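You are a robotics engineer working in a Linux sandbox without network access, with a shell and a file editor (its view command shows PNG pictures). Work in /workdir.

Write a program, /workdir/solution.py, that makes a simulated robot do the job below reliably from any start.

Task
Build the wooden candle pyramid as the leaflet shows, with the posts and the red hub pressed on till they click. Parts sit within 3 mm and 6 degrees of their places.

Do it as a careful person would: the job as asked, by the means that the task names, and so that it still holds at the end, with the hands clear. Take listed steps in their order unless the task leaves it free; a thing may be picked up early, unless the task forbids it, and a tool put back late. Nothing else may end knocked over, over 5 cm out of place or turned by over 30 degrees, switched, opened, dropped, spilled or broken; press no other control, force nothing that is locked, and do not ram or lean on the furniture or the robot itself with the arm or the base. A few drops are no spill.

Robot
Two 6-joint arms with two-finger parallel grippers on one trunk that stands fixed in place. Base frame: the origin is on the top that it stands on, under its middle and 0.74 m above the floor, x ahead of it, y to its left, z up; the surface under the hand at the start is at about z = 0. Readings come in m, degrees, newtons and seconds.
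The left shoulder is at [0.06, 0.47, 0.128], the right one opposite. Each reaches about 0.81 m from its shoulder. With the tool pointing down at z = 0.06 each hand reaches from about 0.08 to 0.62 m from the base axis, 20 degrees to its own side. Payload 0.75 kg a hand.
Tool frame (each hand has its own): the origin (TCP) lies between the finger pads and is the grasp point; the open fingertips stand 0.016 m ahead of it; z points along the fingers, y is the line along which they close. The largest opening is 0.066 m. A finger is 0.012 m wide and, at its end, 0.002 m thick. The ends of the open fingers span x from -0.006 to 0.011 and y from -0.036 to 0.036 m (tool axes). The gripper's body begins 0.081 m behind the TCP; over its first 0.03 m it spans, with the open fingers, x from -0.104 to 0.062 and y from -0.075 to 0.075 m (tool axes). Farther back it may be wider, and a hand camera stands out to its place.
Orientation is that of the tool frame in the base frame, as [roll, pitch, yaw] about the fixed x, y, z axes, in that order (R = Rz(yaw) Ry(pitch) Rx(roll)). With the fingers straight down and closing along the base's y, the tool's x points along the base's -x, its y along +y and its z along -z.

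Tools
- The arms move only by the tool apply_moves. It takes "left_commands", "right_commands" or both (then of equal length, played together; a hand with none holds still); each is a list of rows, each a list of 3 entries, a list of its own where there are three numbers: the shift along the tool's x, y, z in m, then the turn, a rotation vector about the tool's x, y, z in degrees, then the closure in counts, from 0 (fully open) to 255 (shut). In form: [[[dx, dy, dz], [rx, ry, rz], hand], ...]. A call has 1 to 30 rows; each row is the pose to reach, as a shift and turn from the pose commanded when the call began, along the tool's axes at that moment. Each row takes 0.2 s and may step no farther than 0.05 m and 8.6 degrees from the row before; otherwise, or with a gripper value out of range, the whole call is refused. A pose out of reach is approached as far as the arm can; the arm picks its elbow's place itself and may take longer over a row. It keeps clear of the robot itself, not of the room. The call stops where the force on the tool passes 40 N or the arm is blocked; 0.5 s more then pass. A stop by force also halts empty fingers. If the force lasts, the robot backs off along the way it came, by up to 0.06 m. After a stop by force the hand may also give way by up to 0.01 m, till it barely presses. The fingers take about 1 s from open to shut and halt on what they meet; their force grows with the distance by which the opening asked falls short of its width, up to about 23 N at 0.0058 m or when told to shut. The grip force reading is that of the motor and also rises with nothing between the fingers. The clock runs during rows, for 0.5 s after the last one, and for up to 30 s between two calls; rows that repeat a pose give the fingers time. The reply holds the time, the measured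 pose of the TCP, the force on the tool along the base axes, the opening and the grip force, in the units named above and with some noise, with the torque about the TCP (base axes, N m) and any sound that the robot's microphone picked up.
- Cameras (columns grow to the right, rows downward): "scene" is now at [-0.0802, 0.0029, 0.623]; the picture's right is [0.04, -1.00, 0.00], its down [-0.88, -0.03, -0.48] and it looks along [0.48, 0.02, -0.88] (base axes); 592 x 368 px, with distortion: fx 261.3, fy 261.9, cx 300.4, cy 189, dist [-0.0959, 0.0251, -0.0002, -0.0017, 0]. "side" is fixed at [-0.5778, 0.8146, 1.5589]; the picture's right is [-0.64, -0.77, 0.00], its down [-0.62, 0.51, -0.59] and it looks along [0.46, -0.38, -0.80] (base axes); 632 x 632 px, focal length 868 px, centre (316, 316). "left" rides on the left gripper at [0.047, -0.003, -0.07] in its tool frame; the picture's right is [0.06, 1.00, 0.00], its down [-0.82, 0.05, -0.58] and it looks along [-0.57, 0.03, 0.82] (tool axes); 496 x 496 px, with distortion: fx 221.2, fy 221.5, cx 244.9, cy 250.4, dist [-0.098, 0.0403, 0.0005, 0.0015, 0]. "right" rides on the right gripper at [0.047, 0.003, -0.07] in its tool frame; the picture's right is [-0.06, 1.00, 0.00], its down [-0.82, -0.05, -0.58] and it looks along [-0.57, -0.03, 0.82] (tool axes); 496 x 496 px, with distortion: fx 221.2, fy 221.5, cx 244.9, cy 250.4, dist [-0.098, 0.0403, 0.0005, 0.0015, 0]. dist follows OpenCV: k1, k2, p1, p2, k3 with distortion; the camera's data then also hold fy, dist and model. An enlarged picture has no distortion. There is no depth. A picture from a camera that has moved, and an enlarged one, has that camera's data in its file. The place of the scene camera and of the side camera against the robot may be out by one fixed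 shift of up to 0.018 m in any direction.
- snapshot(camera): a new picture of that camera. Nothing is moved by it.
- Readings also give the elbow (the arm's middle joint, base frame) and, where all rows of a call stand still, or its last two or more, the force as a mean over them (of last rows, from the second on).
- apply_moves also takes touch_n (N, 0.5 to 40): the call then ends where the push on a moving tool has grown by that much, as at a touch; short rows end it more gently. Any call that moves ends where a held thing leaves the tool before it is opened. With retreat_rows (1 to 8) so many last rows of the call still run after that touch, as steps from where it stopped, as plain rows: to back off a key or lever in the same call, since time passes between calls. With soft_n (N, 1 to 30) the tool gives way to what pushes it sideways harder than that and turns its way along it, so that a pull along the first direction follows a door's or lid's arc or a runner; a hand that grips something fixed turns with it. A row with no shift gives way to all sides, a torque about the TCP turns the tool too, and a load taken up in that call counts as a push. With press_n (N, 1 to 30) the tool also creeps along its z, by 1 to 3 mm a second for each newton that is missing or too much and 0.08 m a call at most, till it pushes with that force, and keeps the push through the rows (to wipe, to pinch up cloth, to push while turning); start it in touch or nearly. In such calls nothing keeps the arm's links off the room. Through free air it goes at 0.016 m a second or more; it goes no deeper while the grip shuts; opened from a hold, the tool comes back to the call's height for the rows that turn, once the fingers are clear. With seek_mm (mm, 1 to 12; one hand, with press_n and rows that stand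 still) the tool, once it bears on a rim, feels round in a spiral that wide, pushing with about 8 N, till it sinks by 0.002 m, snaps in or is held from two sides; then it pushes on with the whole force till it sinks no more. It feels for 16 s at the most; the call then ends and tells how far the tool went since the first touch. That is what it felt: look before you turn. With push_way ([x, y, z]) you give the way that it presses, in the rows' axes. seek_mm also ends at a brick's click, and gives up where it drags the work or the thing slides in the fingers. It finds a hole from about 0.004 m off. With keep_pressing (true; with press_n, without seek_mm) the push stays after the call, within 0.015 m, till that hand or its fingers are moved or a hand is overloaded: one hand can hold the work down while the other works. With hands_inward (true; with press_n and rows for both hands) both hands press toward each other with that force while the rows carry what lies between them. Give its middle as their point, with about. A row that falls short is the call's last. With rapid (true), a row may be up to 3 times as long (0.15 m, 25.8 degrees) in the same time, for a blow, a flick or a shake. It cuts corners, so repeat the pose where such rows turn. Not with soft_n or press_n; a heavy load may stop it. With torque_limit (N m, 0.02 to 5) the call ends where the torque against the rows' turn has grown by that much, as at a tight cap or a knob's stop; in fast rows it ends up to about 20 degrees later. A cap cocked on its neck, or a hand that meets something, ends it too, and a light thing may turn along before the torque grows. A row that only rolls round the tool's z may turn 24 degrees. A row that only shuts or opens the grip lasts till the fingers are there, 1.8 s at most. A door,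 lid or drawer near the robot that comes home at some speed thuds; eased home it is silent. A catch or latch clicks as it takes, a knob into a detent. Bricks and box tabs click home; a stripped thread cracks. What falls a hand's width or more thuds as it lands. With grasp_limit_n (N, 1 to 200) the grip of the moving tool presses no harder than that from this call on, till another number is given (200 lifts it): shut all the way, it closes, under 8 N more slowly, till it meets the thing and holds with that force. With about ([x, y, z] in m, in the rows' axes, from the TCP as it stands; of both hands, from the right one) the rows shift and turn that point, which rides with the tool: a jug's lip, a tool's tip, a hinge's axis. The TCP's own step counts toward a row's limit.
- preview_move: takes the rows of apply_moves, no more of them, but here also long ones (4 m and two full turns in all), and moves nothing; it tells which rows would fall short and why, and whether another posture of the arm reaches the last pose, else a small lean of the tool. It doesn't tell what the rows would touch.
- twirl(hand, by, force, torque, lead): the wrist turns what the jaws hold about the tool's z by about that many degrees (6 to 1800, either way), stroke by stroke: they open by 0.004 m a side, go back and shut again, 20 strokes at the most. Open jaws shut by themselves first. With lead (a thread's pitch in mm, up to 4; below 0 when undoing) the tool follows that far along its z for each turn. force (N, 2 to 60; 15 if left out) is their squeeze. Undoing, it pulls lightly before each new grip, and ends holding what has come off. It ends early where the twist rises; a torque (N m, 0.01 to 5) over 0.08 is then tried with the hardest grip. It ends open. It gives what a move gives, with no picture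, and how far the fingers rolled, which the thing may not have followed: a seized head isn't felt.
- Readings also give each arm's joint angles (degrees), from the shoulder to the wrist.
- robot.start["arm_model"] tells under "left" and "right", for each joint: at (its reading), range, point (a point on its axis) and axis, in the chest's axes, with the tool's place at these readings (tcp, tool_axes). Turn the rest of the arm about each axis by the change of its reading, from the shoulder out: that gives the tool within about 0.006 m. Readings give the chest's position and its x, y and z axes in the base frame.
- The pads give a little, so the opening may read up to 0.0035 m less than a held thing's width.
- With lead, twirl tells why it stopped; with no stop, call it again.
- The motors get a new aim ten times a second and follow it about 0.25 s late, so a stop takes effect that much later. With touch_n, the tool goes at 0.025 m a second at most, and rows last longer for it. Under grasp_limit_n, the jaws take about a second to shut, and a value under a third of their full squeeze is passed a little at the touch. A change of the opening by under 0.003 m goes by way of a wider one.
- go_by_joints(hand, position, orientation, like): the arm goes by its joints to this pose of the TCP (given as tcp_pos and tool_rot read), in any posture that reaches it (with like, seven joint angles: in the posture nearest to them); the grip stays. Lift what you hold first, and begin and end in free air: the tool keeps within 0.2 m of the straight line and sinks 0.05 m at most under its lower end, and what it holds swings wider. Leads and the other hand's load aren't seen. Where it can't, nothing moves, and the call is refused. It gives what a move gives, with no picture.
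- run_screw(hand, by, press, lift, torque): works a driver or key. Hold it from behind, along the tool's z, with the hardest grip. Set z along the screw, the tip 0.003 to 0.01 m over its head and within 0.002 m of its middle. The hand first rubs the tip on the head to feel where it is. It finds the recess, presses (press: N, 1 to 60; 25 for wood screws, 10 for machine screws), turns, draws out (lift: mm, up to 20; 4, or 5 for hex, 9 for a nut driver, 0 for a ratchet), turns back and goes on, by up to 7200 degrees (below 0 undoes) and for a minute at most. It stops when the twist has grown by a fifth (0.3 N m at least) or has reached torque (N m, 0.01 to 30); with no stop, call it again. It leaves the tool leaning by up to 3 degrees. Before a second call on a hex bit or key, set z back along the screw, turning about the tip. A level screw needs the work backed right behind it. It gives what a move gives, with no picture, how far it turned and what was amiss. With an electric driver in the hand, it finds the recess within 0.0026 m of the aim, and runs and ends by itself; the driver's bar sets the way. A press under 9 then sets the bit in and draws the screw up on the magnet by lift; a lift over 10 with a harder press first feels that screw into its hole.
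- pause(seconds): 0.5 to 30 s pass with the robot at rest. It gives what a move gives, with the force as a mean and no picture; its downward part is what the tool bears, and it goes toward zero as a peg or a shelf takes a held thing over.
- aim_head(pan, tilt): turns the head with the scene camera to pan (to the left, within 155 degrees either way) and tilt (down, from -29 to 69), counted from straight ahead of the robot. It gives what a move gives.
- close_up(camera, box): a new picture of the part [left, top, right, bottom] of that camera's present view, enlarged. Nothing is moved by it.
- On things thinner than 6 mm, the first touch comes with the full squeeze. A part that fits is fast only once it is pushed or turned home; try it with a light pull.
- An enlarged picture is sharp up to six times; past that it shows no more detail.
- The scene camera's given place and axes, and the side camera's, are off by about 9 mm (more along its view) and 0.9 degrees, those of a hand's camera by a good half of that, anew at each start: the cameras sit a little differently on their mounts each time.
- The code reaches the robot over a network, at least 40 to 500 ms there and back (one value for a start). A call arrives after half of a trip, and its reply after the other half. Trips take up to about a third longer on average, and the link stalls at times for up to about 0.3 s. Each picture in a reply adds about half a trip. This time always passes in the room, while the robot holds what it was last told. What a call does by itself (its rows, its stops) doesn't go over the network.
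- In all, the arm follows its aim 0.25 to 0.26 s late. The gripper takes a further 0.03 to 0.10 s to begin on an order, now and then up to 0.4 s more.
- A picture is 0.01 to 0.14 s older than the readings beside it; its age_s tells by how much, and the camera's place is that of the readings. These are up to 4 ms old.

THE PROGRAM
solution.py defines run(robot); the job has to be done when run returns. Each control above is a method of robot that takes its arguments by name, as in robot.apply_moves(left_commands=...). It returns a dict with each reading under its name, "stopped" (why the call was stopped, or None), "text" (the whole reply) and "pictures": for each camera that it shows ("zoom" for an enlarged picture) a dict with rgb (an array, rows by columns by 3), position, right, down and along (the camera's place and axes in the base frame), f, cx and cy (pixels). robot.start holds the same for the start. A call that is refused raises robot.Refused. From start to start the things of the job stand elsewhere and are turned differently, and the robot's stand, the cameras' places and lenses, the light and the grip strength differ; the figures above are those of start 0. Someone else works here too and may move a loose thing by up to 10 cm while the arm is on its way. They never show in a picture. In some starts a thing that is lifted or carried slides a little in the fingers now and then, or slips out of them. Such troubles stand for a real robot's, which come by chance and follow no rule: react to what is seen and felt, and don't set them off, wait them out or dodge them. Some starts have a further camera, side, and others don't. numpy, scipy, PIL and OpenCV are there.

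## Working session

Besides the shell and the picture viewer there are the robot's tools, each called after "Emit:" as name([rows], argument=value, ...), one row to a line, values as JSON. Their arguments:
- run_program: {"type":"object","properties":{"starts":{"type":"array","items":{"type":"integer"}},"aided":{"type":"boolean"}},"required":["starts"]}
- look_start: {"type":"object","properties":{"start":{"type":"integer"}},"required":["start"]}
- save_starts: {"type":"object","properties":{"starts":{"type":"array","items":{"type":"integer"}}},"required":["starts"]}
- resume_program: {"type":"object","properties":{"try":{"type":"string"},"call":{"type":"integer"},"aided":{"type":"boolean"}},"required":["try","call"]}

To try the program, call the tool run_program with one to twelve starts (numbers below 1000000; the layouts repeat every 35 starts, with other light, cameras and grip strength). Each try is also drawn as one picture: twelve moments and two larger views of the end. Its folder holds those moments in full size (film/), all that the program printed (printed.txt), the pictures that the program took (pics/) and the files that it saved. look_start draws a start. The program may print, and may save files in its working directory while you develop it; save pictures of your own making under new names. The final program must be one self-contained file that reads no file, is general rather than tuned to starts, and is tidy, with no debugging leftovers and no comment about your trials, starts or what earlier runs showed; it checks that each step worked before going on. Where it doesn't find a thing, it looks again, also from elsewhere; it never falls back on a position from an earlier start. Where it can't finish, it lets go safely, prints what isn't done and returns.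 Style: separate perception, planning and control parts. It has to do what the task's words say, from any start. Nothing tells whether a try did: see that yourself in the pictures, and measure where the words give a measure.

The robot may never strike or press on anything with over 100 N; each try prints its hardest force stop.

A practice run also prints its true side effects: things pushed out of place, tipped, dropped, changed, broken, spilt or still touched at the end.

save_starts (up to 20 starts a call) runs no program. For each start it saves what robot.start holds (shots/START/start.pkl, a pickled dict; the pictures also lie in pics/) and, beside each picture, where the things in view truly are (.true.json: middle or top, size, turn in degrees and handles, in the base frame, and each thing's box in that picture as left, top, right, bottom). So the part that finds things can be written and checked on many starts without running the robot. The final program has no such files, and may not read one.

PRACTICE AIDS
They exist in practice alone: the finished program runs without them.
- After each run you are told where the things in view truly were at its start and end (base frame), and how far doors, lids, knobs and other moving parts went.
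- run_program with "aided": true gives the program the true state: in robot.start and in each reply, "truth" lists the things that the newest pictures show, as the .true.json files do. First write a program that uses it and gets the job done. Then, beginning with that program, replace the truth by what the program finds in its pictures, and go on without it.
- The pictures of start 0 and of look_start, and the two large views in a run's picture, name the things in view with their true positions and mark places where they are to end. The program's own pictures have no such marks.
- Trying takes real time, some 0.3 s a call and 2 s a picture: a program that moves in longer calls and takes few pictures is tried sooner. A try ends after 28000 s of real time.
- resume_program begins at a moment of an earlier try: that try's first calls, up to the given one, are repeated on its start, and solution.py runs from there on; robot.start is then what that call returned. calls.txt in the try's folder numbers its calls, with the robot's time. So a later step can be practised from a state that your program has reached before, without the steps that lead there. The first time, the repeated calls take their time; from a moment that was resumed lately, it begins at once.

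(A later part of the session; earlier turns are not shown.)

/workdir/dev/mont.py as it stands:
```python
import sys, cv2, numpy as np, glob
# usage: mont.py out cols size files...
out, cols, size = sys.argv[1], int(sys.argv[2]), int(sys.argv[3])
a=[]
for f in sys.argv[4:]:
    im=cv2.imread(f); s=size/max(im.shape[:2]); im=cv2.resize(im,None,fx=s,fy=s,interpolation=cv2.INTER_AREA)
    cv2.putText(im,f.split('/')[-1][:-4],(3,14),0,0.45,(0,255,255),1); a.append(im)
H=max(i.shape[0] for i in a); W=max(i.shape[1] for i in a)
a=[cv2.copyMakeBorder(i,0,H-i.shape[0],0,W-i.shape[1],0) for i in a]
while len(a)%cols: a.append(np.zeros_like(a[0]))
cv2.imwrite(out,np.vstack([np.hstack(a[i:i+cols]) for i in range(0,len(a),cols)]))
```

```bash
cd /workdir; cp -r src bak/src_ctx12b; cat src/*.py > bak/solution_final_ctx12b.py; grep -n -B6 -A1 "Setback\|SETBACK" runs/061_start500013/log.txt | cut -c1-190 | head -60; ls runs/061_start500013 | head; cat dev/f.sh
```

```text
342-[299|510]   stroke -8.6 [ 0.31 -0.2  15.62  0.22 -0.22 -0.1 ] F [ 0.5 -0.9  8.8] gap 20.9 q [ 45.  11.  93.  23.  61. -52.]
343-[300|511]   glide off by [0.76 0.47 1.71] [ 1.07  0.32 27.39  0.3  -0.29 -0.06] F [ 2.4  0.9 -4.4] gap 20.9 q [ 45.  10.  92.  22.  63. -51.]
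344-[301|511]   fit 120 right crossbar ok sup 0.57/0.57/0.57/0.31/0.28/0.23/0.01/0.13/0.40/0.57/0.52/0.55/0.55/0.60/0.61/0.58/0.56/0.54/0.52/0.48/0.47/0.46/0.43/0.42/0.43/0.57/0.57/0.57/0.36
345-[301|511]   fit 121 right base ok sup 0.88 n 219 sur 0.3 [-0.02  0.14  0.07  0.02  0.02  0.  ]
346-[302|521]     approach off by [-0.05  0.1   0.05] joints [ 0.11  0.15 -0.32 -0.36  0.4   0.21] drag [-0.45  1.    1.    1.   -1.   -1.  ] 
347-[303|521]   fit 122 right crossbar FAIL sup 0.45/0.45/0.40/0.36/0.14/0.20/0.10/0.10/0.29/0.45/0.40/0.44/0.45/0.48/0.48/0.42/0.41/0.40/0.39/0.38/0.37/0.35/0.33/0.32/0.32/0.45/0.45/0.45/0.
348:[303|521] !!!!! SETBACK the crossbar is not in the hand as it should be
349-[305|531]   glide off by [-0.74 -0.65 -0.02] [-0.53 -1.2  41.72 -0.24  0.41  0.26] F [ 1.2  1.1 -3.9] gap 20.9 q [ 45.  10.  89.  21.  67. -50.]
--
359-[312|548]   head says [-0.23  0.12 -0.25 -0.03  0.04] 0.90/241 1.00/214 0.75/252
360-[312|548]   lined up in 2 [ 0.07  0.   -0.48 -0.21  0.16 -0.04] aside [ 0.32 -0.43]
361-[313|557]   stroke -10.0 [-0.4  -0.93 44.68 -0.13  0.05  0.04] F [0.7 0.3 2.7] gap 20.9 q [ 45.   9.  89.  21.  66. -50.]
362-[314|558]   glide off by [-0.13 -0.96  0.45] [-0.12 -1.03 28.37 -0.14  0.05 -0.07] F [0.2 0.  2.2] gap 20.9 q [ 45.  10.  91.  22.  64. -51.]
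363-[315|560]     approach off by [0.03 0.34 0.01] joints [-0.01 -0.03  0.09  0.18 -0.12 -0.12] drag [ 0.31  1.    1.    1.   -1.   -1.  ] 
364-[316|560]   fit 128 right crossbar FAIL sup 0.46/0.46/0.46/0.36/0.06/0.23/0.13/0.08/0.32/0.46/0.42/0.48/0.45/0.51/0.51/0.46/0.44/0.44/0.43/0.41/0.41/0.39/0.36/0.35/0.34/0.46/0.46/0.46/0.
365:[316|560] !!!!! SETBACK the crossbar is not in the hand as it should be
366-[318|570]   glide off by [-0.63  0.63 -0.68] [-0.7   0.87 42.2   0.48  0.24  0.1 ] F [ 1.2  1.  -4.1] gap 20.9 q [ 45.  10.  89.  22.  66. -50.]
--
381-[329|600]     approach off by [-0.08  0.27 -1.88] joints [-0.03 -0.04  0.47  0.27 -0.51 -0.19] drag [-1.  1.  1.  1. -1. -1.] 
382-[329|600]   lined up in 3 [-0.01  0.3  -1.76  0.19 -0.1  -0.09] aside [ 0.32 -0.43]
383-[330|602]   stroke -8.7 [ 0.1   0.19 45.04  0.23  0.11  0.03] F [0.1 0.4 2.9] gap 20.9 q [ 45.   9.  91.  24.  65. -52.]
384-[331|603]   glide off by [-0.55  0.5   0.06] [-0.69  0.66 28.1   0.22  0.13  0.22] F [0.1 0.6 2.8] gap 20.9 q [ 45.   9.  93.  25.  62. -53.]
385-[332|604]     approach off by [ 1.29 -0.22  0.52] joints [-0.01  0.14 -0.28 -0.05  0.01  0.02] drag [-0.21  1.    1.    1.   -1.   -1.  ] 
386-[333|604]   fit 135 right crossbar FAIL sup 0.48/0.49/0.49/0.34/0.25/0.20/0.05/0.08/0.49/0.49/0.43/0.49/0.45/0.51/0.53/0.47/0.46/0.45/0.44/0.43/0.42/0.41/0.37/0.36/0.37/0.49/0.49/0.48/0.
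387:[333|604] !!!!! SETBACK the crossbar is not in the hand as it should be
388-[335|615]   glide off by [ 0.59 -0.65  1.48] [ 1.05 -1.16 43.59 -0.03  0.68 -0.1 ] F [ 1.9  2.5 -2.9] gap 20.9 q [ 45.   9.  90.  24.  65. -51.]
--
418-[360|668]     approach off by [-1.03 -0.44  0.54] joints [-0.1  -0.13  0.05  0.07  0.26 -0.37] drag [ 0.15  1.    1.    1.   -1.   -1.  ] 
419-[361|670]     approach off by [ 0.2   0.6  -0.88] joints [-0.03  0.12  0.05  0.32 -0.06 -0.62] drag [ 0.15  1.    1.    1.   -1.   -1.  ] keep
420-[361|670]   lined up in 12 [ 0.06  0.79 -0.79  0.11 -0.1   0.42] aside [ 0.33 -0.42]
421-[362|671]   stroke -7.7 [ 1.11 -0.16 16.04  0.21 -0.45 -0.23] F [ 1.2 -1.6 11.9] gap 20.9 q [ 45.  10.  95.  25.  59. -54.]
422-[363|672]   glide off by [-0.88  0.1  -0.16] [ 0.24 -0.07 25.88  0.16 -0.51 -0.22] F [ 0.3  1.1 -5.2] gap 20.9 q [ 45.   9.  94.  25.  61. -53.]
423-[364|672]   fit 143 right crossbar FAIL sup 0.49/0.49/0.37/0.22/0.27/0.19/0.06/0.07/0.35/0.49/0.45/0.50/0.50/0.55/0.54/0.53/0.46/0.46/0.44/0.43/0.40/0.38/0.35/0.37/0.36/0.49/0.49/0.49/0.
424:[364|672] !!!!! SETBACK the crossbar is not in the hand as it should be
425-[366|684]   glide off by [ 0.58 -0.61  0.59] [ 1.6  -0.96 55.19  0.03 -1.09 -0.33] F [ 0.7  0.7 -4. ] gap 20.9 q [ 45.   8.  90.  24.  65. -51.]
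calls.txt
film
film.png
fits
log.txt
pics
printed.txt
solution.py
f () 
{ 
    grep -v "presence" runs/${RUN:-028}_start$1/log.txt | grep -n "" | awk -F: -v a="$2" -v b="$3" '{split($2,x,"|"); c=substr(x[1],2)+0; if (c>=a && c<=b) print}' | cut -d: -f2- | cut -c1-${4:-190}
}
```

View /workdir/runs/049_start70012/film.png

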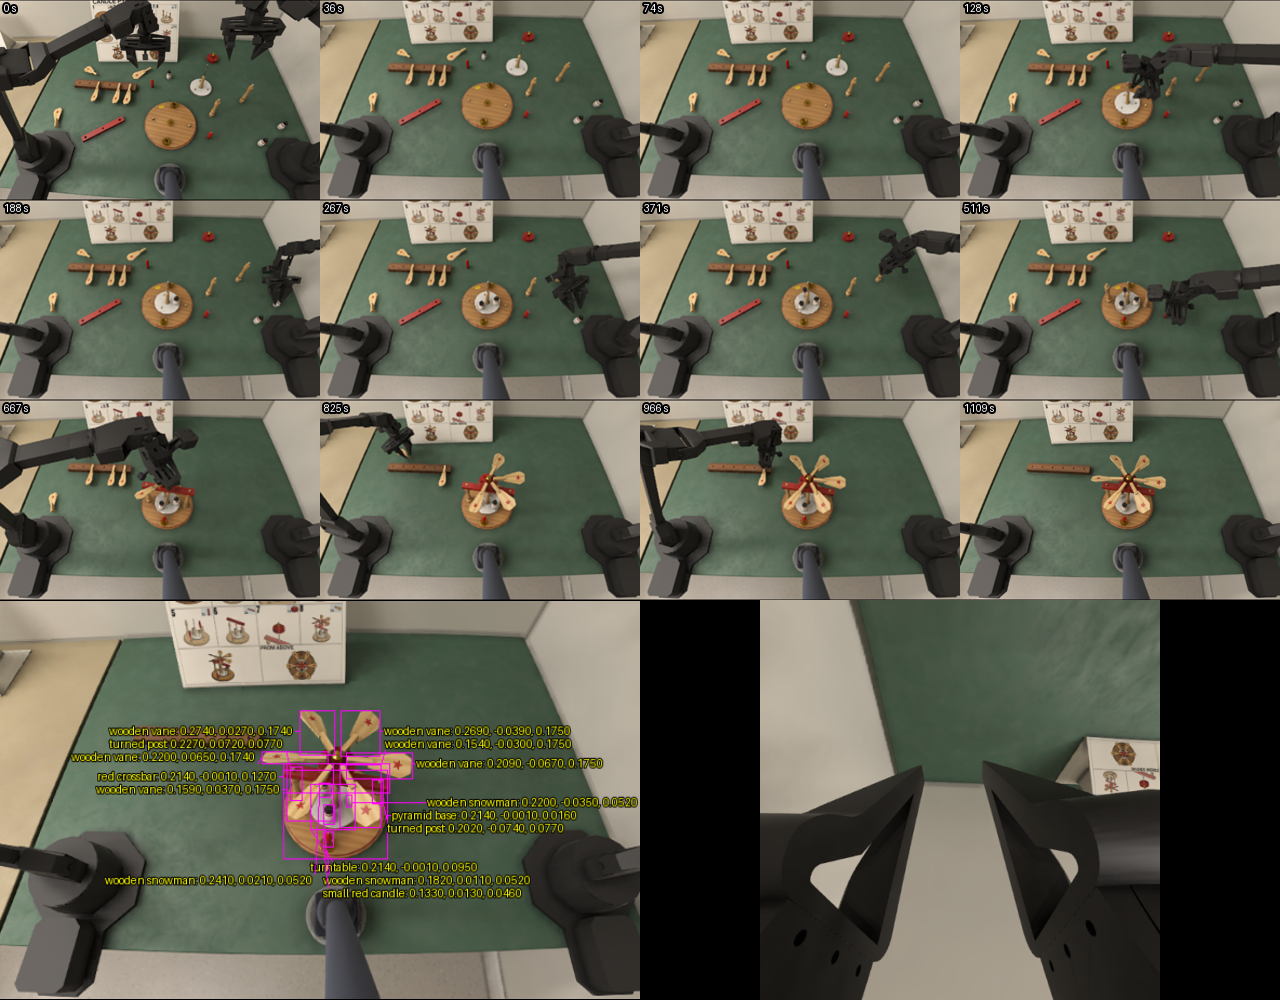

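```bash
cd /workdir && R=runs/049_start70012; L=$(awk '$2>845 && $2<1075 && $4=="close_up" {printf "'$R'/pics/%03d_zoom.png ", $1+1}' $R/calls.txt); echo $L | wc -w; awk '$2>845 && $2<1075 && $4=="close_up" {printf "%d:%d ", $1+1,$2}' $R/calls.txt; python dev/mont.py /tmp/o.png 9 175 $L; ls runs/061_start500013/fits | grep -i "crossbar" | tr '\n' ' '
```

```text
55
484:845 485:845 489:855 491:857 495:863 498:873 500:876 501:877 506:884 511:894 512:896 515:907 518:911 522:917 525:927 526:928 527:930 528:932 529:934 530:936 531:938 532:939 533:940 535:946 536:947 537:948 538:950 540:958 543:962 548:969 550:976 551:976 552:978 553:980 555:988 558:992 562:997 565:1005 568:1008 572:1014 575:1026 577:1028 583:1038 586:1046 588:1048 592:1054 594:1059 595:1060 596:1061 597:1063 598:1065 599:1066 600:1066 601:1067 604:1073 [ WARN:0@0.014] global loadsave.cpp:275 findDecoder imread_('runs/049_start70012/pics/485_zoom.png'): can't open/read file: check file path/integrity
Traceback (most recent call last):
  File "/workdir/dev/mont.py", line 6, in <module>
    im=cv2.imread(f); s=size/max(im.shape[:2]); im=cv2.resize(im,None,fx=s,fy=s,interpolation=cv2.INTER_AREA)
                                 ^^^^^^^^
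AttributeError: 'NoneType' object has no attribute 'shape'
```

View /tmp/o.png

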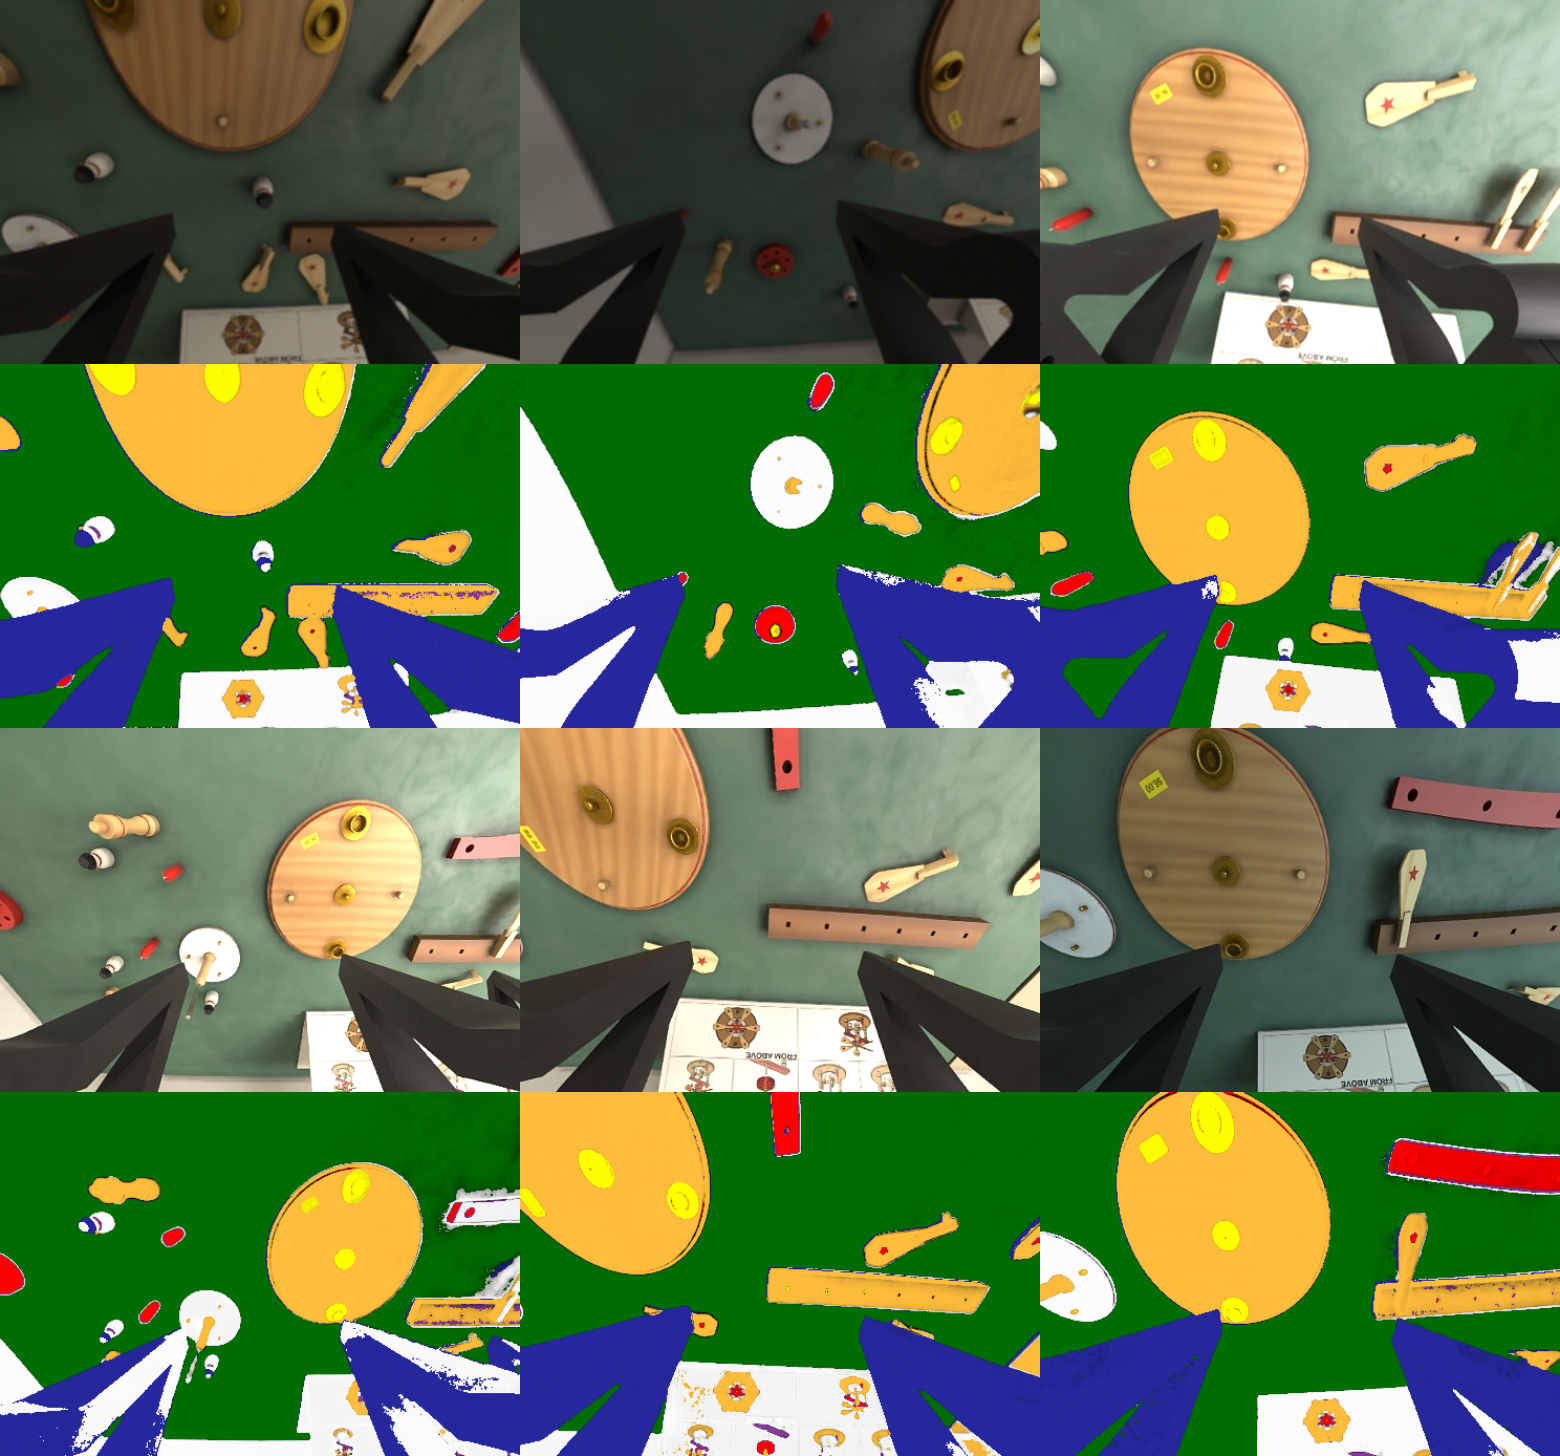

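```bash
cd /workdir && R=runs/049_start70012; ls $R/pics | grep png | wc -l; grep -c close_up $R/calls.txt; ls $R/pics | grep png | sed 's/_zoom.png//' | tail -70 | tr '\n' ' '; echo; ls runs/061_start500013/fits | sed -n '118,146p' | tr '\n' ' '
```

```text
255
251
512 517 518 521 523 528 530 536 537 541 543 547 551 553 554 559 564 565 568 571 576 579 580 581 582 583 584 585 586 587 589 590 591 592 594 597 603 605 606 607 608 610 613 617 620 623 627 631 633 639 642 644 648 650 651 652 653 654 655 656 657 660 663 668 670 672 673 676 680 682 
118.jpg 119.jpg 120.jpg 121.jpg 122.jpg 123.jpg 124.jpg 125.jpg 126.jpg 127.jpg 128.jpg 129.jpg 130.jpg 131.jpg 132.jpg 133.jpg 134.jpg 135.jpg 136.jpg 137.jpg 138.jpg 139.jpg 140.jpg 141.jpg 142.jpg 143.jpg 144.jpg 145.jpg 146.jpg 
```

```bash
cd /workdir && R=runs/049_start70012; L=""; for n in 541 543 547 551 553 554 559 564 565 568 571 576 579 580 581 582 594 597 603 605 606 610 613 617 620 623 627 631 633 639 642 644 648 650 651 660; do L="$L $R/pics/${n}_zoom.png"; done; python dev/mont.py /tmp/o.png 9 170 $L;  python dev/mont.py /tmp/o2.png 3 496 runs/061_start500013/fits/{120,122,143}.jpg
```

```text
(no output)
```

View /tmp/o.png

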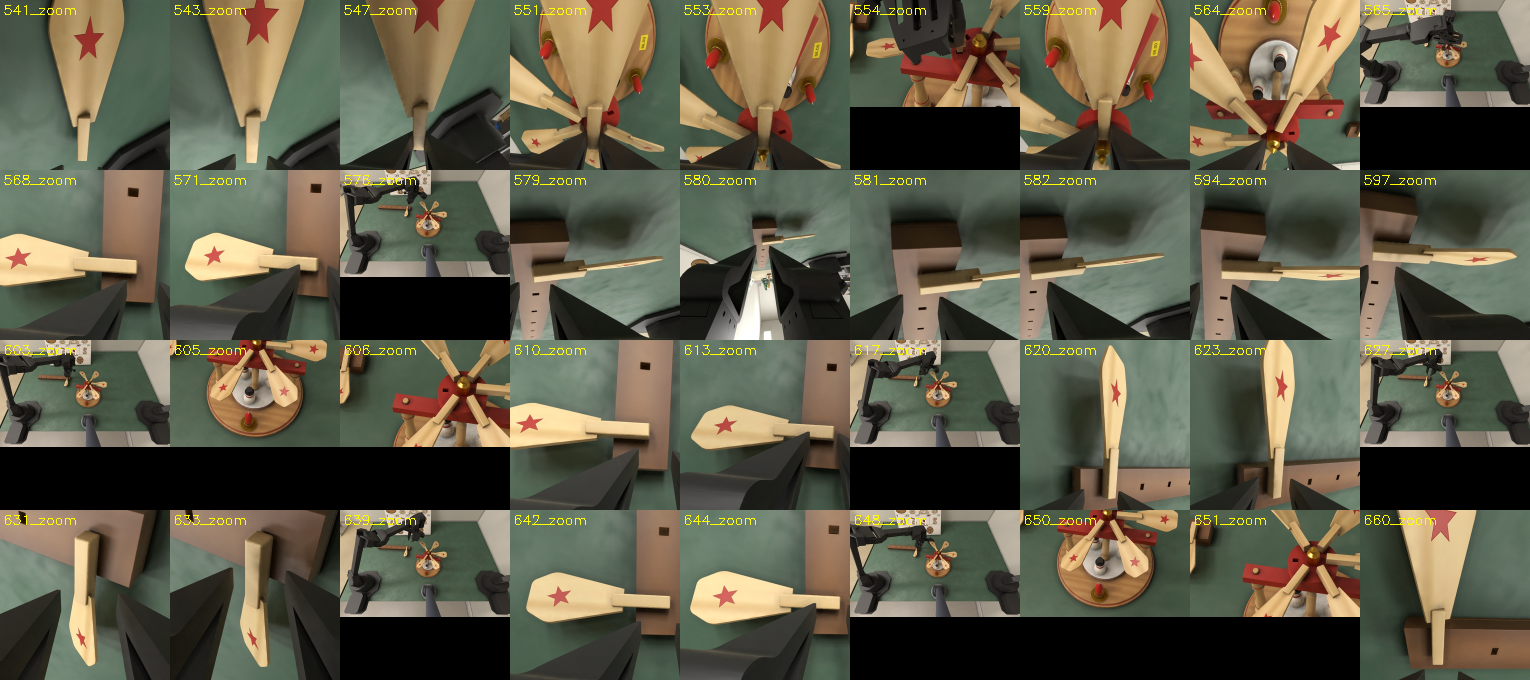

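View /tmp/o2.png

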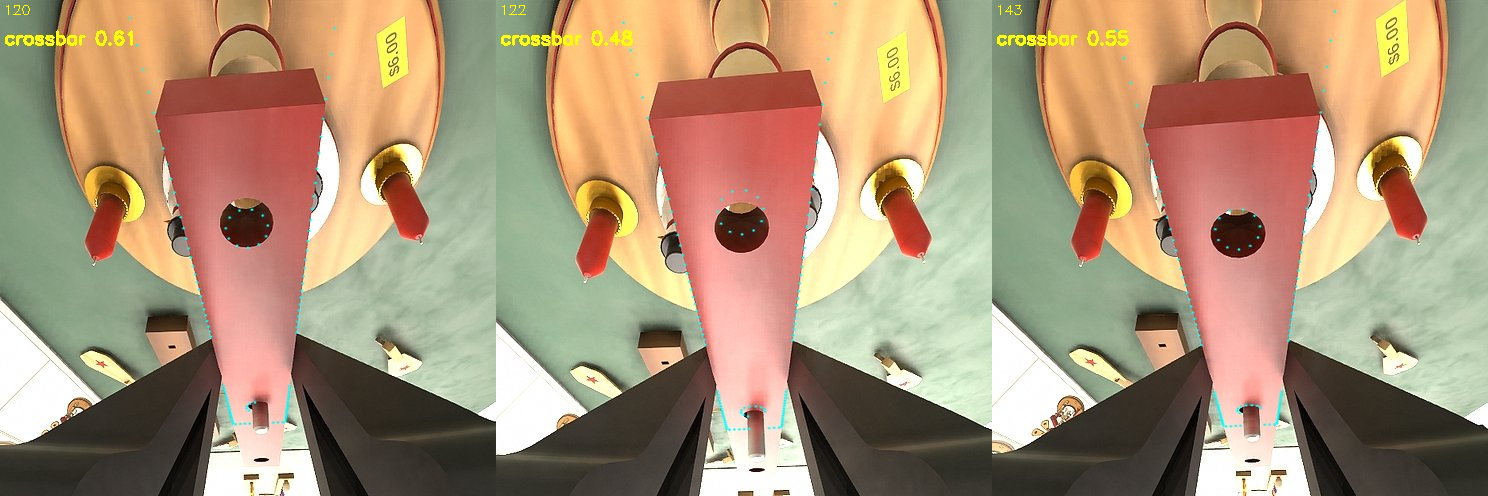

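```bash
cd /workdir && cat src/k_plan.py; sed -n 1,80p src/j_space.py
```

```text
# ======================================================================================
# Planning: which hand takes which part where, and by which grip
# ======================================================================================

class Grip:
    """The tool's frame in a part's, and the opening with which to take it. A spare grip only serves to move it."""

    def __init__(self, cost, frame, gap, spare=False):
        self.cost, self.frame, self.gap, self.spare = cost, frame, gap, spare


def nip(frame, yaw, pitch, beyond=0.0):
    """The tool on a straight part, with the fingertips this far beyond the frame's origin."""
    return frame @ pose(aimed(yaw, pitch)) @ shift(-2, 0, beyond - FINGER_TIP)


def round_grips(z, depth, gap, best, fallen_z, beyond):
    """Grips on a turned part at the height z, with the TCP short of its axis by depth.

    The flat ones are for a fallen part, also narrower and shallower for where it lies against something."""
    grips = [Grip(abs(pitch - best) / 12, pose(aimed(0, pitch), Z * z) @ shift(-1, 0, -depth), gap, pitch < 0)
             for pitch in (10, 20, 30, 40, -15, -30)]
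    for pitch, side in itertools.product((90, 75, 60, 52, 45), (1, -1)):
        deep = beyond - (90 - pitch) / 15
        grips += [Grip(cost, nip(shift(z=fallen_z), 0, side * pitch, reach), opening, True)
                  for cost, reach, opening in ((3, deep, gap), (5, deep, gap / 2 + 8), (8, max(deep - 4, 1.5), gap / 2 + 8))]
    return grips


def crossbar_grips():
    grips = [Grip(abs(pitch - 20) / 12 + abs(x) / 15, nip(shift(x, 0, 5), 180, pitch), 40, abs(x) > 30 or pitch < 0)
             for x in (0, -30, 30, -60, 60, -78, 78) for pitch in (-30, -15, 5, 20, 35)]
    return grips + [Grip(3 + abs(x) / 15, nip(pose(rot(X * -90), (x, 0, 6)), yaw, pitch), 28, True)
                    for x in (0, -40, 40) for yaw in (0, 180) for pitch in (-20, 0, 25)]


def vane_grips():
    grips = [Grip(abs(pitch - 22) / 12, nip(shift(1, 0, 3.5), 180, pitch), 22, pitch > 30) for pitch in (10, 20, 30, 40)]
    for yaw, pitch in itertools.product((0, 180), (10, 25, -10, 40, -30)):
        for roll in range(0, 360, 15):
            stem = pose(rot(X * roll), (14, 0, 5.1))
            grips.append(Grip(1 + abs(wrap(roll, 90)) / 30, nip(stem, yaw, pitch, 3 + abs(wrap(roll, 90)) / 20), 24, True))
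        for roll in (0, 180):
            blade = pose(rot(X * (BLADE_TWIST + roll)), (54, 0, 5))
            grips.append(Grip(4, nip(blade, yaw, pitch, 3.5), 48, True))
    peg = pose(rot(X * 180), (0, 0, -6))
    return grips + [Grip(3, nip(peg, yaw, pitch, 2), 18, True) for yaw in (90, -90) for pitch in (22, -22, 32, -32)]


class Landing:
    """A way to set a part down: the attitude in which it is let go, and the rest into which it settles."""

    def __init__(self, kind, rest, attitude):
        self.kind, self.rest, self.attitude = kind, rest, kind.landed(attitude)

    @functools.lru_cache(4096)
    def suits(self, grip):
        tools = [self.attitude @ turn @ grip.frame for turn in HANDLING[self.kind].spins]
        return any(tool[2, 2] < FLATTEST and clears_table(tool, grip.gap) for tool in tools)


class Handling:
    """How a kind is held and fitted.

    parting: the opening that lets it go; rim: its height over the seat where it meets it;
    tips: for a rest, an attitude from which it tips into that;
    lead: how far beyond the seat to aim: along the arm, along the camera's sight and away from the pyramid's axis."""

    def __init__(self, kind, grips, parting, rim, tips=(), clicks=False, lead=(-0.1, 0, 0)):
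        self.parting, self.rim, self.clicks, self.lead = parting, rim, clicks, lead
        self.spins = [spin(angle) for angle in range(0, 360, kind.period if kind.period >= 180 else 15)]
        seen = [carry(inverse(grip.frame), kind.cloud) for grip in grips]
        self.grips = [grip for grip, points in zip(grips, seen)
                      if PALM.distance(points).min() > 10 and make_fingers(grip.gap).distance(points).min() > 0]
        self.usual = [grip for grip in self.grips if not grip.spare]
        self.landings = [Landing(kind, *way) for way in sorted([*enumerate(kind.rests), *tips], key=FIRST)]


HANDLING = {
    TURNTABLE: Handling(TURNTABLE, round_grips(50, 4, 40, 28, 50, 12), 40, 12, [(0, lying(0, 28))]),
    SNOWMAN: Handling(SNOWMAN, round_grips(15, 9, 38, 28, 19.5, 9), 36, 7.8, lead=(-0.55, 0, 0.8)),
    POST: Handling(POST, round_grips(52, 4, 36, 20, 56, 8), 34, 11.5, clicks=True, lead=(-0.35, 0.1, 0)),
    CANDLE: Handling(CANDLE, round_grips(38, 6, 32, 22, 40, 5), 30, 11, lead=(-0.5, 0.55, 0)),
    CROSSBAR: Handling(CROSSBAR, crossbar_grips(), 38, 16, [(0, lying(0, 0, 50))]),
    HUB: Handling(HUB, round_grips(26, 10, 34, 20, 28, 8), 32, 12, [(0, lying(0, 28))], clicks=True),
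    VANE: Handling(VANE, vane_grips(), 17, 12, [(0, lying(0, 4, -50)), (1, lying(0, -4, -108))], lead=(-0.1, 0, 0.3)),
}
STAND_OFF, LIFT, FLATTEST = 45, 35, -0.45
Move = collections.namedtuple('Move', 'cost hand part grip hold spot')


def strain(joints):
    """How awkward a posture is: near the end of the reach or of a joint's range, or twisted."""
    if not is_sound(joints) or joints[2] < 30 or joints[4] < 16 or (np.abs(joints[[3, 5]]) > 158).any():
        return np.inf
    short = np.array([48 - joints[2], joints[2] - 140, 38 - joints[4], joints[4] - 105, abs(joints[5]) - 135,
                      80 - wrist_radius(joints)]).clip(0)
    return float(abs(joints[3]) / 60 + abs(joints[5]) / 90 + short @ (0.15, 0.1, 0.12, 0.1, 0.1, 0.08))


class Reach:
    """The best way for a hand to hold a part by one grip in one of several frames.

    Its floor is known at once; its cost, which counts the room round the hand, is worked out on demand."""

    def __init__(self, space, frames, grip, rise=LIFT):
        self.space, self.grip, self.rise, self.frame = space, grip, rise, None
        tools = [(frame @ grip.frame, frame) for frame in frames if frame[2] @ grip.frame[:, 2] < FLATTEST]
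        self.options = sorted(((strain(space.kinematics.solve(tool)) + 3 * space.dislike(tool), frame)
                               for tool, frame in tools), key=FIRST)
        self.floor = self.options[0][0] if self.options else np.inf

    def cost(self):
        best = np.inf
        for floor, frame in self.options:
            if floor >= best - 0.3:
                break
            tool = frame @ self.grip.frame
            ways = (-STAND_OFF * tool[:3, 2], Z * self.rise)
            cost = max(floor, *(strain(self.space.kinematics.solve(moved(tool, way))) - 1 for way in ways))
            room = self.space.room_along(tool, *ways, enough=8.0) if cost < best else -1
            cost += (8 - room) / 3 if room >= 0 else np.inf
            if cost < best and -np.inf < self.space.room_at(moved(tool, ways[0] + Z * 50), enough=0.0) < 0:
                cost += 4
            if cost < best:
                best, self.frame = cost, frame
        return best

    def hold(self, part):
        """The tool's frame in the part's."""
        return inverse(part.world()) @ self.frame @ self.grip.frame


def cheapest(choices, count=1, limit=np.inf):
    """The best few of the choices (extra cost, reaches, anything), each with its whole cost first."""
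    best = []
    for floor, extra, reaches, about in sorted(((extra + sum(reach.floor for reach in reaches), extra, reaches, about)
                                                for extra, reaches, about in choices), key=FIRST):
        bar = best[-1][0] if len(best) == count else limit
        if floor >= bar:
            break
        for reach in reaches:
            floor += reach.cost - reach.floor if floor < bar else 0
        if floor < bar:
            best = sorted(best + [(floor, reaches, about)], key=FIRST)[:count]
    return best


class Planner:
    REGRIP = 7

    def __init__(self, scene):
        self.scene, self.hands = scene, list(scene.hands.values())
        self.taboos, self.leeway, self.cleared = {hand: [] for hand in self.hands}, 0, set()

    def space(self, hand, gap, *without, leeway=0):
        """The free space of the bare hand, with the other hand taken to be out of the way."""
        shapes = self.scene.shapes(hand.load, *self.hands, *without)
        return Space(hand.kinematics, shapes, gap, None, self.leeway + leeway, self.taboos[hand])

    def roadway(self, hand):
        """The free space of the hand as it is now, load and all."""
        load = carry(hand.load.frame, hand.load.kind.cloud) if hand.load else None
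        return Space(hand.kinematics, self.scene.shapes(hand.load, hand), hand.gap, load)

    def at_rest(self, space, kind, frame, grip):
        return Reach(space, [frame @ turn for turn in HANDLING[kind].spins], grip)

    def at_seat(self, space, seat, grip):
        return Reach(space, [seat.world() @ turn for turn in HANDLING[seat.kind].spins], grip, rim_height(seat.kind) + 25)

    def picks(self, kind):
        """For each hand, loose part and grip: the grip's cost and the reach."""
        for hand, part in itertools.product(self.hands, self.scene.loose(kind)):
            spaces = {gap: self.space(hand, gap, part) for gap in {grip.gap for grip in HANDLING[kind].grips}}
            frame = part.world()
            for grip in HANDLING[kind].grips:
                yield grip.cost, [self.at_rest(spaces[grip.gap], kind, frame, grip)], (hand, part)

    def fittings(self, kind):
        """For each hand, free seat and grip: the grip's cost and the reach."""
        for hand in self.hands:
            space = self.space(hand, HANDLING[kind].parting)
            for seat, grip in itertools.product(self.scene.free(kind), HANDLING[kind].usual):
                yield grip.cost, [self.at_seat(space, seat, grip)], (hand, seat)

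    def next_move(self, kind):
        """The best move: a part goes straight to a seat or to a spot from where it gets there, or the rotor is turned."""
        picks, fittings = list(self.picks(kind)), list(self.fittings(kind))
        if not cheapest(fittings):
            return self.cranking(kind)
        direct = [(extra, pick + fitting, (hand, part))
                  for (extra, pick, (hand, part)), (_, fitting, (other, _)) in itertools.product(picks, fittings)
                  if hand is other and pick[0].grip is fitting[0].grip]
        moves = [Move(cost, hand, part, pick.grip, pick.hold(part), None) for cost, (pick, _), (hand, part) in cheapest(direct)]
        if moves and moves[0].cost < self.REGRIP + 6:
            return moves[0]
        rests = {part: kind.leans(part.world()).argmin() for part in self.scene.loose(kind)}
        for landing in HANDLING[kind].landings:
            able = [pick for pick in picks if landing.rest <= rests[pick[2][1]] and landing.suits(pick[1][0].grip)]
            firsts = [(cost, pick.grip, hand, (part, pick)) for cost, (pick,), (hand, part) in self.best_of_each(able)]
            moves += [Move(cost, hand, part, pick.grip, pick.hold(part), put.frame) for cost, (put, _), (hand, (part, pick))
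                      in cheapest(self.handovers(landing, firsts, fittings), limit=moves[0].cost if moves else np.inf)]
            if moves:
                return min(moves, key=FIRST)
        return self.clearing(kind)

    def clearing(self, kind):
        """A move that takes the nearest other part out of the way of those of this kind; each is moved only once."""
        def distance(other):
            points = carry(other.world(), other.kind.cloud)
            return min((kind.solid.distance(carry(inverse(part.world()), points)).min() for part in self.scene.loose(kind)),
                       default=np.inf)

        for other in sorted(set(self.scene.loose()) - set(self.scene.loose(kind)) - self.cleared, key=distance):
            if other.kind in HANDLING and distance(other) < 50:
                for cost, (pick,), (hand, _) in cheapest([pick for pick in self.picks(other.kind) if pick[2][1] is other]):
                    self.cleared.add(other)
                    return Move(cost, hand, other, pick.grip, pick.hold(other), None)
        return None

    def best_of_each(self, choices):
        return [best for hand in self.hands for best in cheapest([choice for choice in choices if choice[2][0] is hand], 2)]

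    def onward(self, landing, fittings):
        """The grips by which a part gets on after this landing: into its seat, or else into a better rest."""
        if landing.rest == 0:
            return [(cost, fitting.grip, hand, None) for cost, (fitting,), (hand, _) in self.best_of_each(fittings)]
        handling = HANDLING[landing.kind]
        lies = next(other for other in handling.landings if other.rest == landing.rest)
        grips = [grip for better in handling.landings if better.rest < landing.rest
                 for grip in sorted(handling.grips, key=lambda grip: grip.cost) if lies.suits(grip) and better.suits(grip)]
        return [(grip.cost, grip, hand, None) for hand in self.hands for grip in grips[:4]]

    def handovers(self, landing, firsts, fittings):
        """The choices of landing a part by one of the first grips, and taking it anew by one that brings it on."""
        kind, lasts = landing.kind, self.onward(landing, fittings) if firsts else []
        spaces = {(hand, grip): self.space(hand, grip.gap) for _, grip, hand, _ in firsts + lasts}
        settled = kind.landed(kind.rests[landing.rest])
        for spot in self.spots(landing) if lasts else ():
            puts, takes = ([(cost, self.at_rest(spaces[hand, grip], kind, spot @ frame, grip), (hand, about))
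                            for cost, grip, hand, about in ends]
                           for ends, frame in ((firsts, landing.attitude), (lasts, settled)))
            for (first, put, about), (last, take, _) in itertools.product(puts, takes):
                yield self.REGRIP + first + last, [put, take], about

    def held_grip(self, hand, seated):
        """The grip by which the hand really holds its load, with the opening that lets it go in a seat or on the table."""
        return Grip(0, inverse(hand.load.frame), HANDLING[hand.load.kind].parting if seated else hand.gap + 14)

    def seat_for(self, hand):
        """A seat that the load can be brought to as it is held, and its frame there; else None."""
        kind, grip = hand.load.kind, self.held_grip(hand, True)
        space = self.space(hand, grip.gap, leeway=2)
        choices = [(0, [self.at_seat(space, seat, grip)], seat) for seat in self.scene.free(kind) if is_steady(kind, grip)]
        return next(((seat, reach.frame) for _, (reach,), seat in cheapest(choices)), None)

    def spot_for(self, hand, planned=None):
        """A frame on the table in which to set the load down as it is held; else None."""
        kind, grip = hand.load.kind, self.held_grip(hand, False)
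        space = self.space(hand, grip.gap, leeway=2)

        def options():
            if planned is not None:
                yield [(0, [self.at_rest(space, kind, planned, grip)], None)]
            landings = [landing for landing in HANDLING[kind].landings if landing.suits(grip)]
            for landing in landings:
                yield self.handovers(landing, [(0, grip, hand, None)], list(self.fittings(kind)))
            for landing in landings + [Landing(kind, None, pose(aimed(0, 10)) @ hand.load.frame)]:
                yield [(0, [self.at_rest(space, kind, spot @ landing.attitude, grip)], None) for spot in self.spots(landing)]

        return next((reaches[0].frame for choices in options() for _, reaches, _ in cheapest(choices)), None)

    def supplier(self, kind):
        """The hand that is to fit the next parts to the rotor: the one nearest to them, if it reaches."""
        seat = self.scene.free(kind)[0]
        axis = seat.parent.world()[:3, 3]

        def cost(hand):
            facing = shift(*axis) @ spin(bearing(hand.kinematics.shoulder - axis) - yaw_of(seat.frame)) @ seat.frame
            tool = moved(facing, Z * 40) @ HANDLING[kind].usual[-2].frame
            away = sum(norm(hand.kinematics.shoulder - part.world()[:3, 3]) for part in self.scene.loose(kind))
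            return strain(hand.kinematics.solve(tool)) > 3, away

        return min(self.hands, key=cost)

    def swing(self, hand, tool, kind):
        """How much nearer a swing of the rotor can bring a free seat to its supplier, and the poses of that swing."""
        best = (0, [])
        if not self.scene.free(kind):
            return best
        rotor = self.scene.one(TURNTABLE)
        axis, space = shift(*rotor.world()[:3, 3]), self.space(hand, HANDLING[kind].parting, *self.scene.family(rotor))
        facing = bearing(self.supplier(kind).kinematics.shoulder - axis[:3, 3])
        bearings = np.array([bearing(seat.world()[:3, 3] - axis[:3, 3]) - facing for seat in self.scene.free(kind)])
        for step in (-5, 5):
            tools = []
            for angle in range(step, 25 * step, step):
                tools.append(axis @ spin(angle) @ inverse(axis) @ tool)
                ends = (tools[-1], tools[-1] @ shift(z=-STAND_OFF))
                awkward = max(strain(hand.kinematics.solve(end)) for end in ends)
                if awkward > 3.5 or space.room_at(*ends) < 3:
                    break
                before, after = (max(np.abs(wrap(bearings + turn)).min(), 20) for turn in (0, angle - 2.4 * step))
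                best = max(best, (before - after - 8 * awkward, tools[:]), key=FIRST)
        return best

    def cranking(self, kind):
        """The best move that only turns the rotor, by a part already fitted to it."""
        moves = []
        for hand, seat in itertools.product(self.hands, self.scene.seats):
            if seat.kind is kind and seat.part and seat.parent is not self.scene.one(BASE):
                space = self.space(hand, HANDLING[kind].parting, seat.part)
                grips = [Grip(grip.cost, grip.frame, HANDLING[kind].parting) for grip in HANDLING[kind].usual]
                for cost, (reach,), _ in cheapest([(grip.cost, [self.at_seat(space, seat, grip)], None) for grip in grips]):
                    gain = self.swing(hand, reach.frame @ reach.grip.frame, kind)[0]
                    moves += [Move(cost - gain / 10, hand, seat.part, reach.grip, reach.hold(seat.part), None)] * int(gain > 0)
        return min(moves, key=FIRST, default=None)

    def outlook(self, hand, point, turn):
        """A pose well above everything from which the hand's camera sees the point, turned off the arm's heading."""
        yaw, space = bearing(point - hand.kinematics.shoulder) + turn, self.roadway(hand)
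        stances = [*itertools.product((110, 160, 210), (15, 30) if turn else (35, 15)), (20, -10), (-30, -20)]
        for height, (back, pitch) in itertools.product((195, 250), stances):
            tool = pose(aimed(yaw, pitch), point * (1, 1, 0) - heading(yaw) * back + Z * height)
            if strain(hand.kinematics.solve(tool)) < 3 and space.room_at(tool) >= 25:
                return tool
        return None

    def spots(self, landing):
        """Frames on the bare table over which a part may be landed, in the reach of both hands or of either."""
        kind, (low, high) = landing.kind, self.scene.table
        wide = np.linalg.norm(carry(landing.attitude, kind.cloud)[:, :2], axis=1).max()
        places = np.pad(grid(*(np.arange(low[k] + 110, high[k] - 110, 45) for k in (0, 1))), ((0, 0), (0, 1)))
        absent = self.hands + [hand.load for hand in self.hands]
        room = np.min([solid.distance(carry(inverse(frame), places + Z * 10)) for solid, frame in self.scene.shapes(*absent)], 0)
        places = places[np.argsort(-np.minimum(room, wide + 50) + np.abs(places - (270, 0, 0)) @ (0.1, 0.04, 0))]
        zones = (cdist(places, [hand.kinematics.shoulder for hand in self.hands]) < 590) @ (1, 2)
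        places = np.vstack([places[zones == zone][:count] for zone, count in ((3, 24), (1, 8), (2, 8))])
        yaws = range(0, 360, 30) if tilt_of(landing.attitude) > 1 else range(0, 180, 30) if kind is CROSSBAR else [0]
        spots = (shift(*place) @ spin(yaw) for place in places for yaw in yaws)
        return [spot for spot in spots if self.scene.clearance(kind, spot @ landing.attitude, *absent) > 22]


class Aim:
    """The odds of where seats truly are, against where one hand's camera sees them: along and across its sight."""

    PLACES = grid(*[np.linspace(-3.6, 3.6, 25)] * 2)
    FRESH = (1 + np.square(PLACES).sum(1) / 1.5) ** -2.5

    def __init__(self):
        self.odds = self.FRESH / self.FRESH.sum()

    def chances(self, aims):
        """How likely a part goes in at each of these aims, for each true place."""
        return 0.02 + 0.9 * np.exp(-(cdist(aims, self.PLACES) / 1.5) ** 3)

    def best(self):
        return self.PLACES[(self.chances(self.PLACES) @ self.odds).argmax()]

    def learn(self, aim, entered):
        chance = self.chances([aim])[0]
        odds = self.odds * (chance if entered else 1 - chance)
        self.odds = odds / odds.sum()

    def renew(self):
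        """Allows for another part and posture."""
        self.odds = 0.85 * self.odds + 0.15 * self.FRESH / self.FRESH.sum()


def rim_height(kind):
    """The height over its seat where a part first meets the pyramid."""
    return SHAFT_TOP + WASHER_TOP - PLATE_TOP - POST_SHOULDER if kind is CROSSBAR else HANDLING[kind].rim


def is_steady(kind, grip):
    """Whether this grip is near enough to one that is meant for fitting the part."""
    handling = HANDLING[kind]
    steps = [difference(turn @ usual.frame, grip.frame) for usual in handling.usual for turn in handling.spins]
    return abs(grip.frame[2, 1]) < 0.14 and any(norm(step[:3]) < 20 and norm(step[3:]) < 25 for step in steps)


def squarings(kind, hold):
    """The rolls by which a part may square itself between the closing fingers."""
    askew = wrap(bearing(hold[1:3, 1]), 90)
    if kind is not VANE or abs(hold[0, 1]) > 0.5 or abs(askew) < 8:
        return [np.eye(4)]
    return [shift(z=5.1) @ pose(rot(X * roll)) @ shift(z=-5.1) for roll in (0, askew, askew - 90 * np.sign(askew))]


def slides(load):
    """The larger changes of a part that has slid between the fingers; `load` is its frame in the tool's."""
    pinch = shift(z=FINGER_TIP / 2)
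    steps = [pose(rot(Y * angle)) for angle in (12, -12, 25, -25, 40, -40)] + [shift(*way) for way in (8 * X, -8 * X, 8 * Z)]
    return [inverse(load) @ pinch @ step @ inverse(pinch) @ load for step in steps]


# ======================================================================================
# Planning: free space, and routes through it
# ======================================================================================

TOOL = 6
# The robot itself keeps its hands this far off the feet of its arms.
FOOT, FOOT_MARGIN = Solid().turned([(0, 0), (85, 0), (85, 60), (0, 60)], GRIPPER), 24


def bunches(link, points, margins, size=16):
    """Splits a link's points into equal groups of neighbours. A row is: x, y, z, the room to keep, the link."""
    groups, done = [np.c_[points, np.broadcast_to(margins, len(points)), np.full(len(points), link)]], []
    while groups:
        group = groups.pop()
        if len(group) <= size:
            done.append(np.resize(group, (size, 5)))
        else:
            group = group[np.argsort(group[:, np.ptp(group[:, :3], axis=0).argmax()])]
            groups += np.split(group, [size * -(-len(group) // (2 * size))])
    return np.array(done)


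@functools.lru_cache(32)
def arm_bunches(gap):
    tips, whole = make_fingers(gap, False).cloud(4), make_fingers(gap).cloud(9)
    hand = np.vstack([tips, whole[whole[:, 2] < -30.5], PALM.cloud(10)])
    links = [solid.cloud(22) for solid in LINKS]
    links[1] = links[1][links[1][:, 2] > 45]
    return np.vstack([bunches(TOOL, hand, np.interp(hand[:, 2], (-90, -30, 10), (7, 4, 1))),
                      *(bunches(link, links[link], 12) for link in range(1, len(links)))])


def clears_table(tool, gap):
    """Whether the hand, at this pose, stays above the table."""
    rows = arm_bunches(round(gap)).reshape(-1, 5)
    return (rows[:, :3] @ tool[2, :3] + tool[2, 3] - rows[:, 3])[rows[:, 4] == TOOL].min() > 0


class Space:
    """What one arm must keep clear of, with its fingers at a gap and perhaps a load in them.

    Its taboos are the tool poses at which something went wrong before."""

    def __init__(self, kinematics, shapes, gap, load=None, leeway=0, taboos=()):
        self.kinematics, self.taboos = kinematics, np.reshape(taboos, (-1, 4, 4))
        rows = arm_bunches(round(gap)) if load is None else np.vstack([arm_bunches(round(gap)), bunches(TOOL, load, 1)])
        self.points, self.margins, self.links = rows[..., :3], rows[..., 3] - leeway, rows[:, 0, 4].astype(int)
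        self.bare = (self.links == TOOL) & (np.arange(len(rows)) < len(arm_bunches(round(gap))))
        self.middles = (self.points.min(1) + self.points.max(1)) / 2
        self.radii = (np.linalg.norm(self.points - self.middles[:, None], axis=2) + self.margins).max(1)
        self.shapes = [(solid, inverse(frame)) for solid, frame in shapes]
        self.balls = np.array([(*carry(frame, solid.bounds()[0]), solid.bounds()[1]) for solid, frame in shapes])

    def rooms(self, postures, enough):
        """The least spare room of the arm in each posture; below 0 it does not fit."""
        frames = np.stack(self.kinematics.frames(postures), 1)
        places = frames[:, self.links, :3]
        middles = (places[..., :3] @ self.middles[..., None])[..., 0] + places[..., 3]
        least = np.full(len(postures), float(enough))

        def narrow(distance, posture, bunch):
            close = distance(middles[posture, bunch, None], posture)[:, 0] - self.radii[bunch] < least[posture]
            posture, bunch = posture[close], bunch[close]
            if len(posture):
                place = places[posture, bunch]
                points = self.points[bunch] @ place[..., :3].transpose(0, 2, 1) + place[:, None, :, 3]
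                np.minimum.at(least, posture, (distance(points, posture) - self.margins[bunch]).min(1))

        narrow(lambda points, _: points[..., 2], *np.nonzero(middles[..., 2] - self.radii < enough))
        apart = cdist(middles.reshape(-1, 3), self.balls[:, :3]).reshape(*middles.shape[:2], -1)
        near = apart - self.balls[:, 3] - self.radii[:, None] < enough
        for index in np.flatnonzero(near.any((0, 1))):
            solid, inward = self.shapes[index]
            narrow(lambda points, _: solid.distance(carry(inward, points)), *np.nonzero(near[..., index]))
        foot = self.kinematics.shoulder * (1, 1, 0)
        narrow(lambda points, _: FOOT.distance(points - foot) - FOOT_MARGIN,
               *np.nonzero(self.bare & (np.linalg.norm(middles - foot, axis=2) < 200)))
        for link, solid in enumerate(LINKS[:3]):
```

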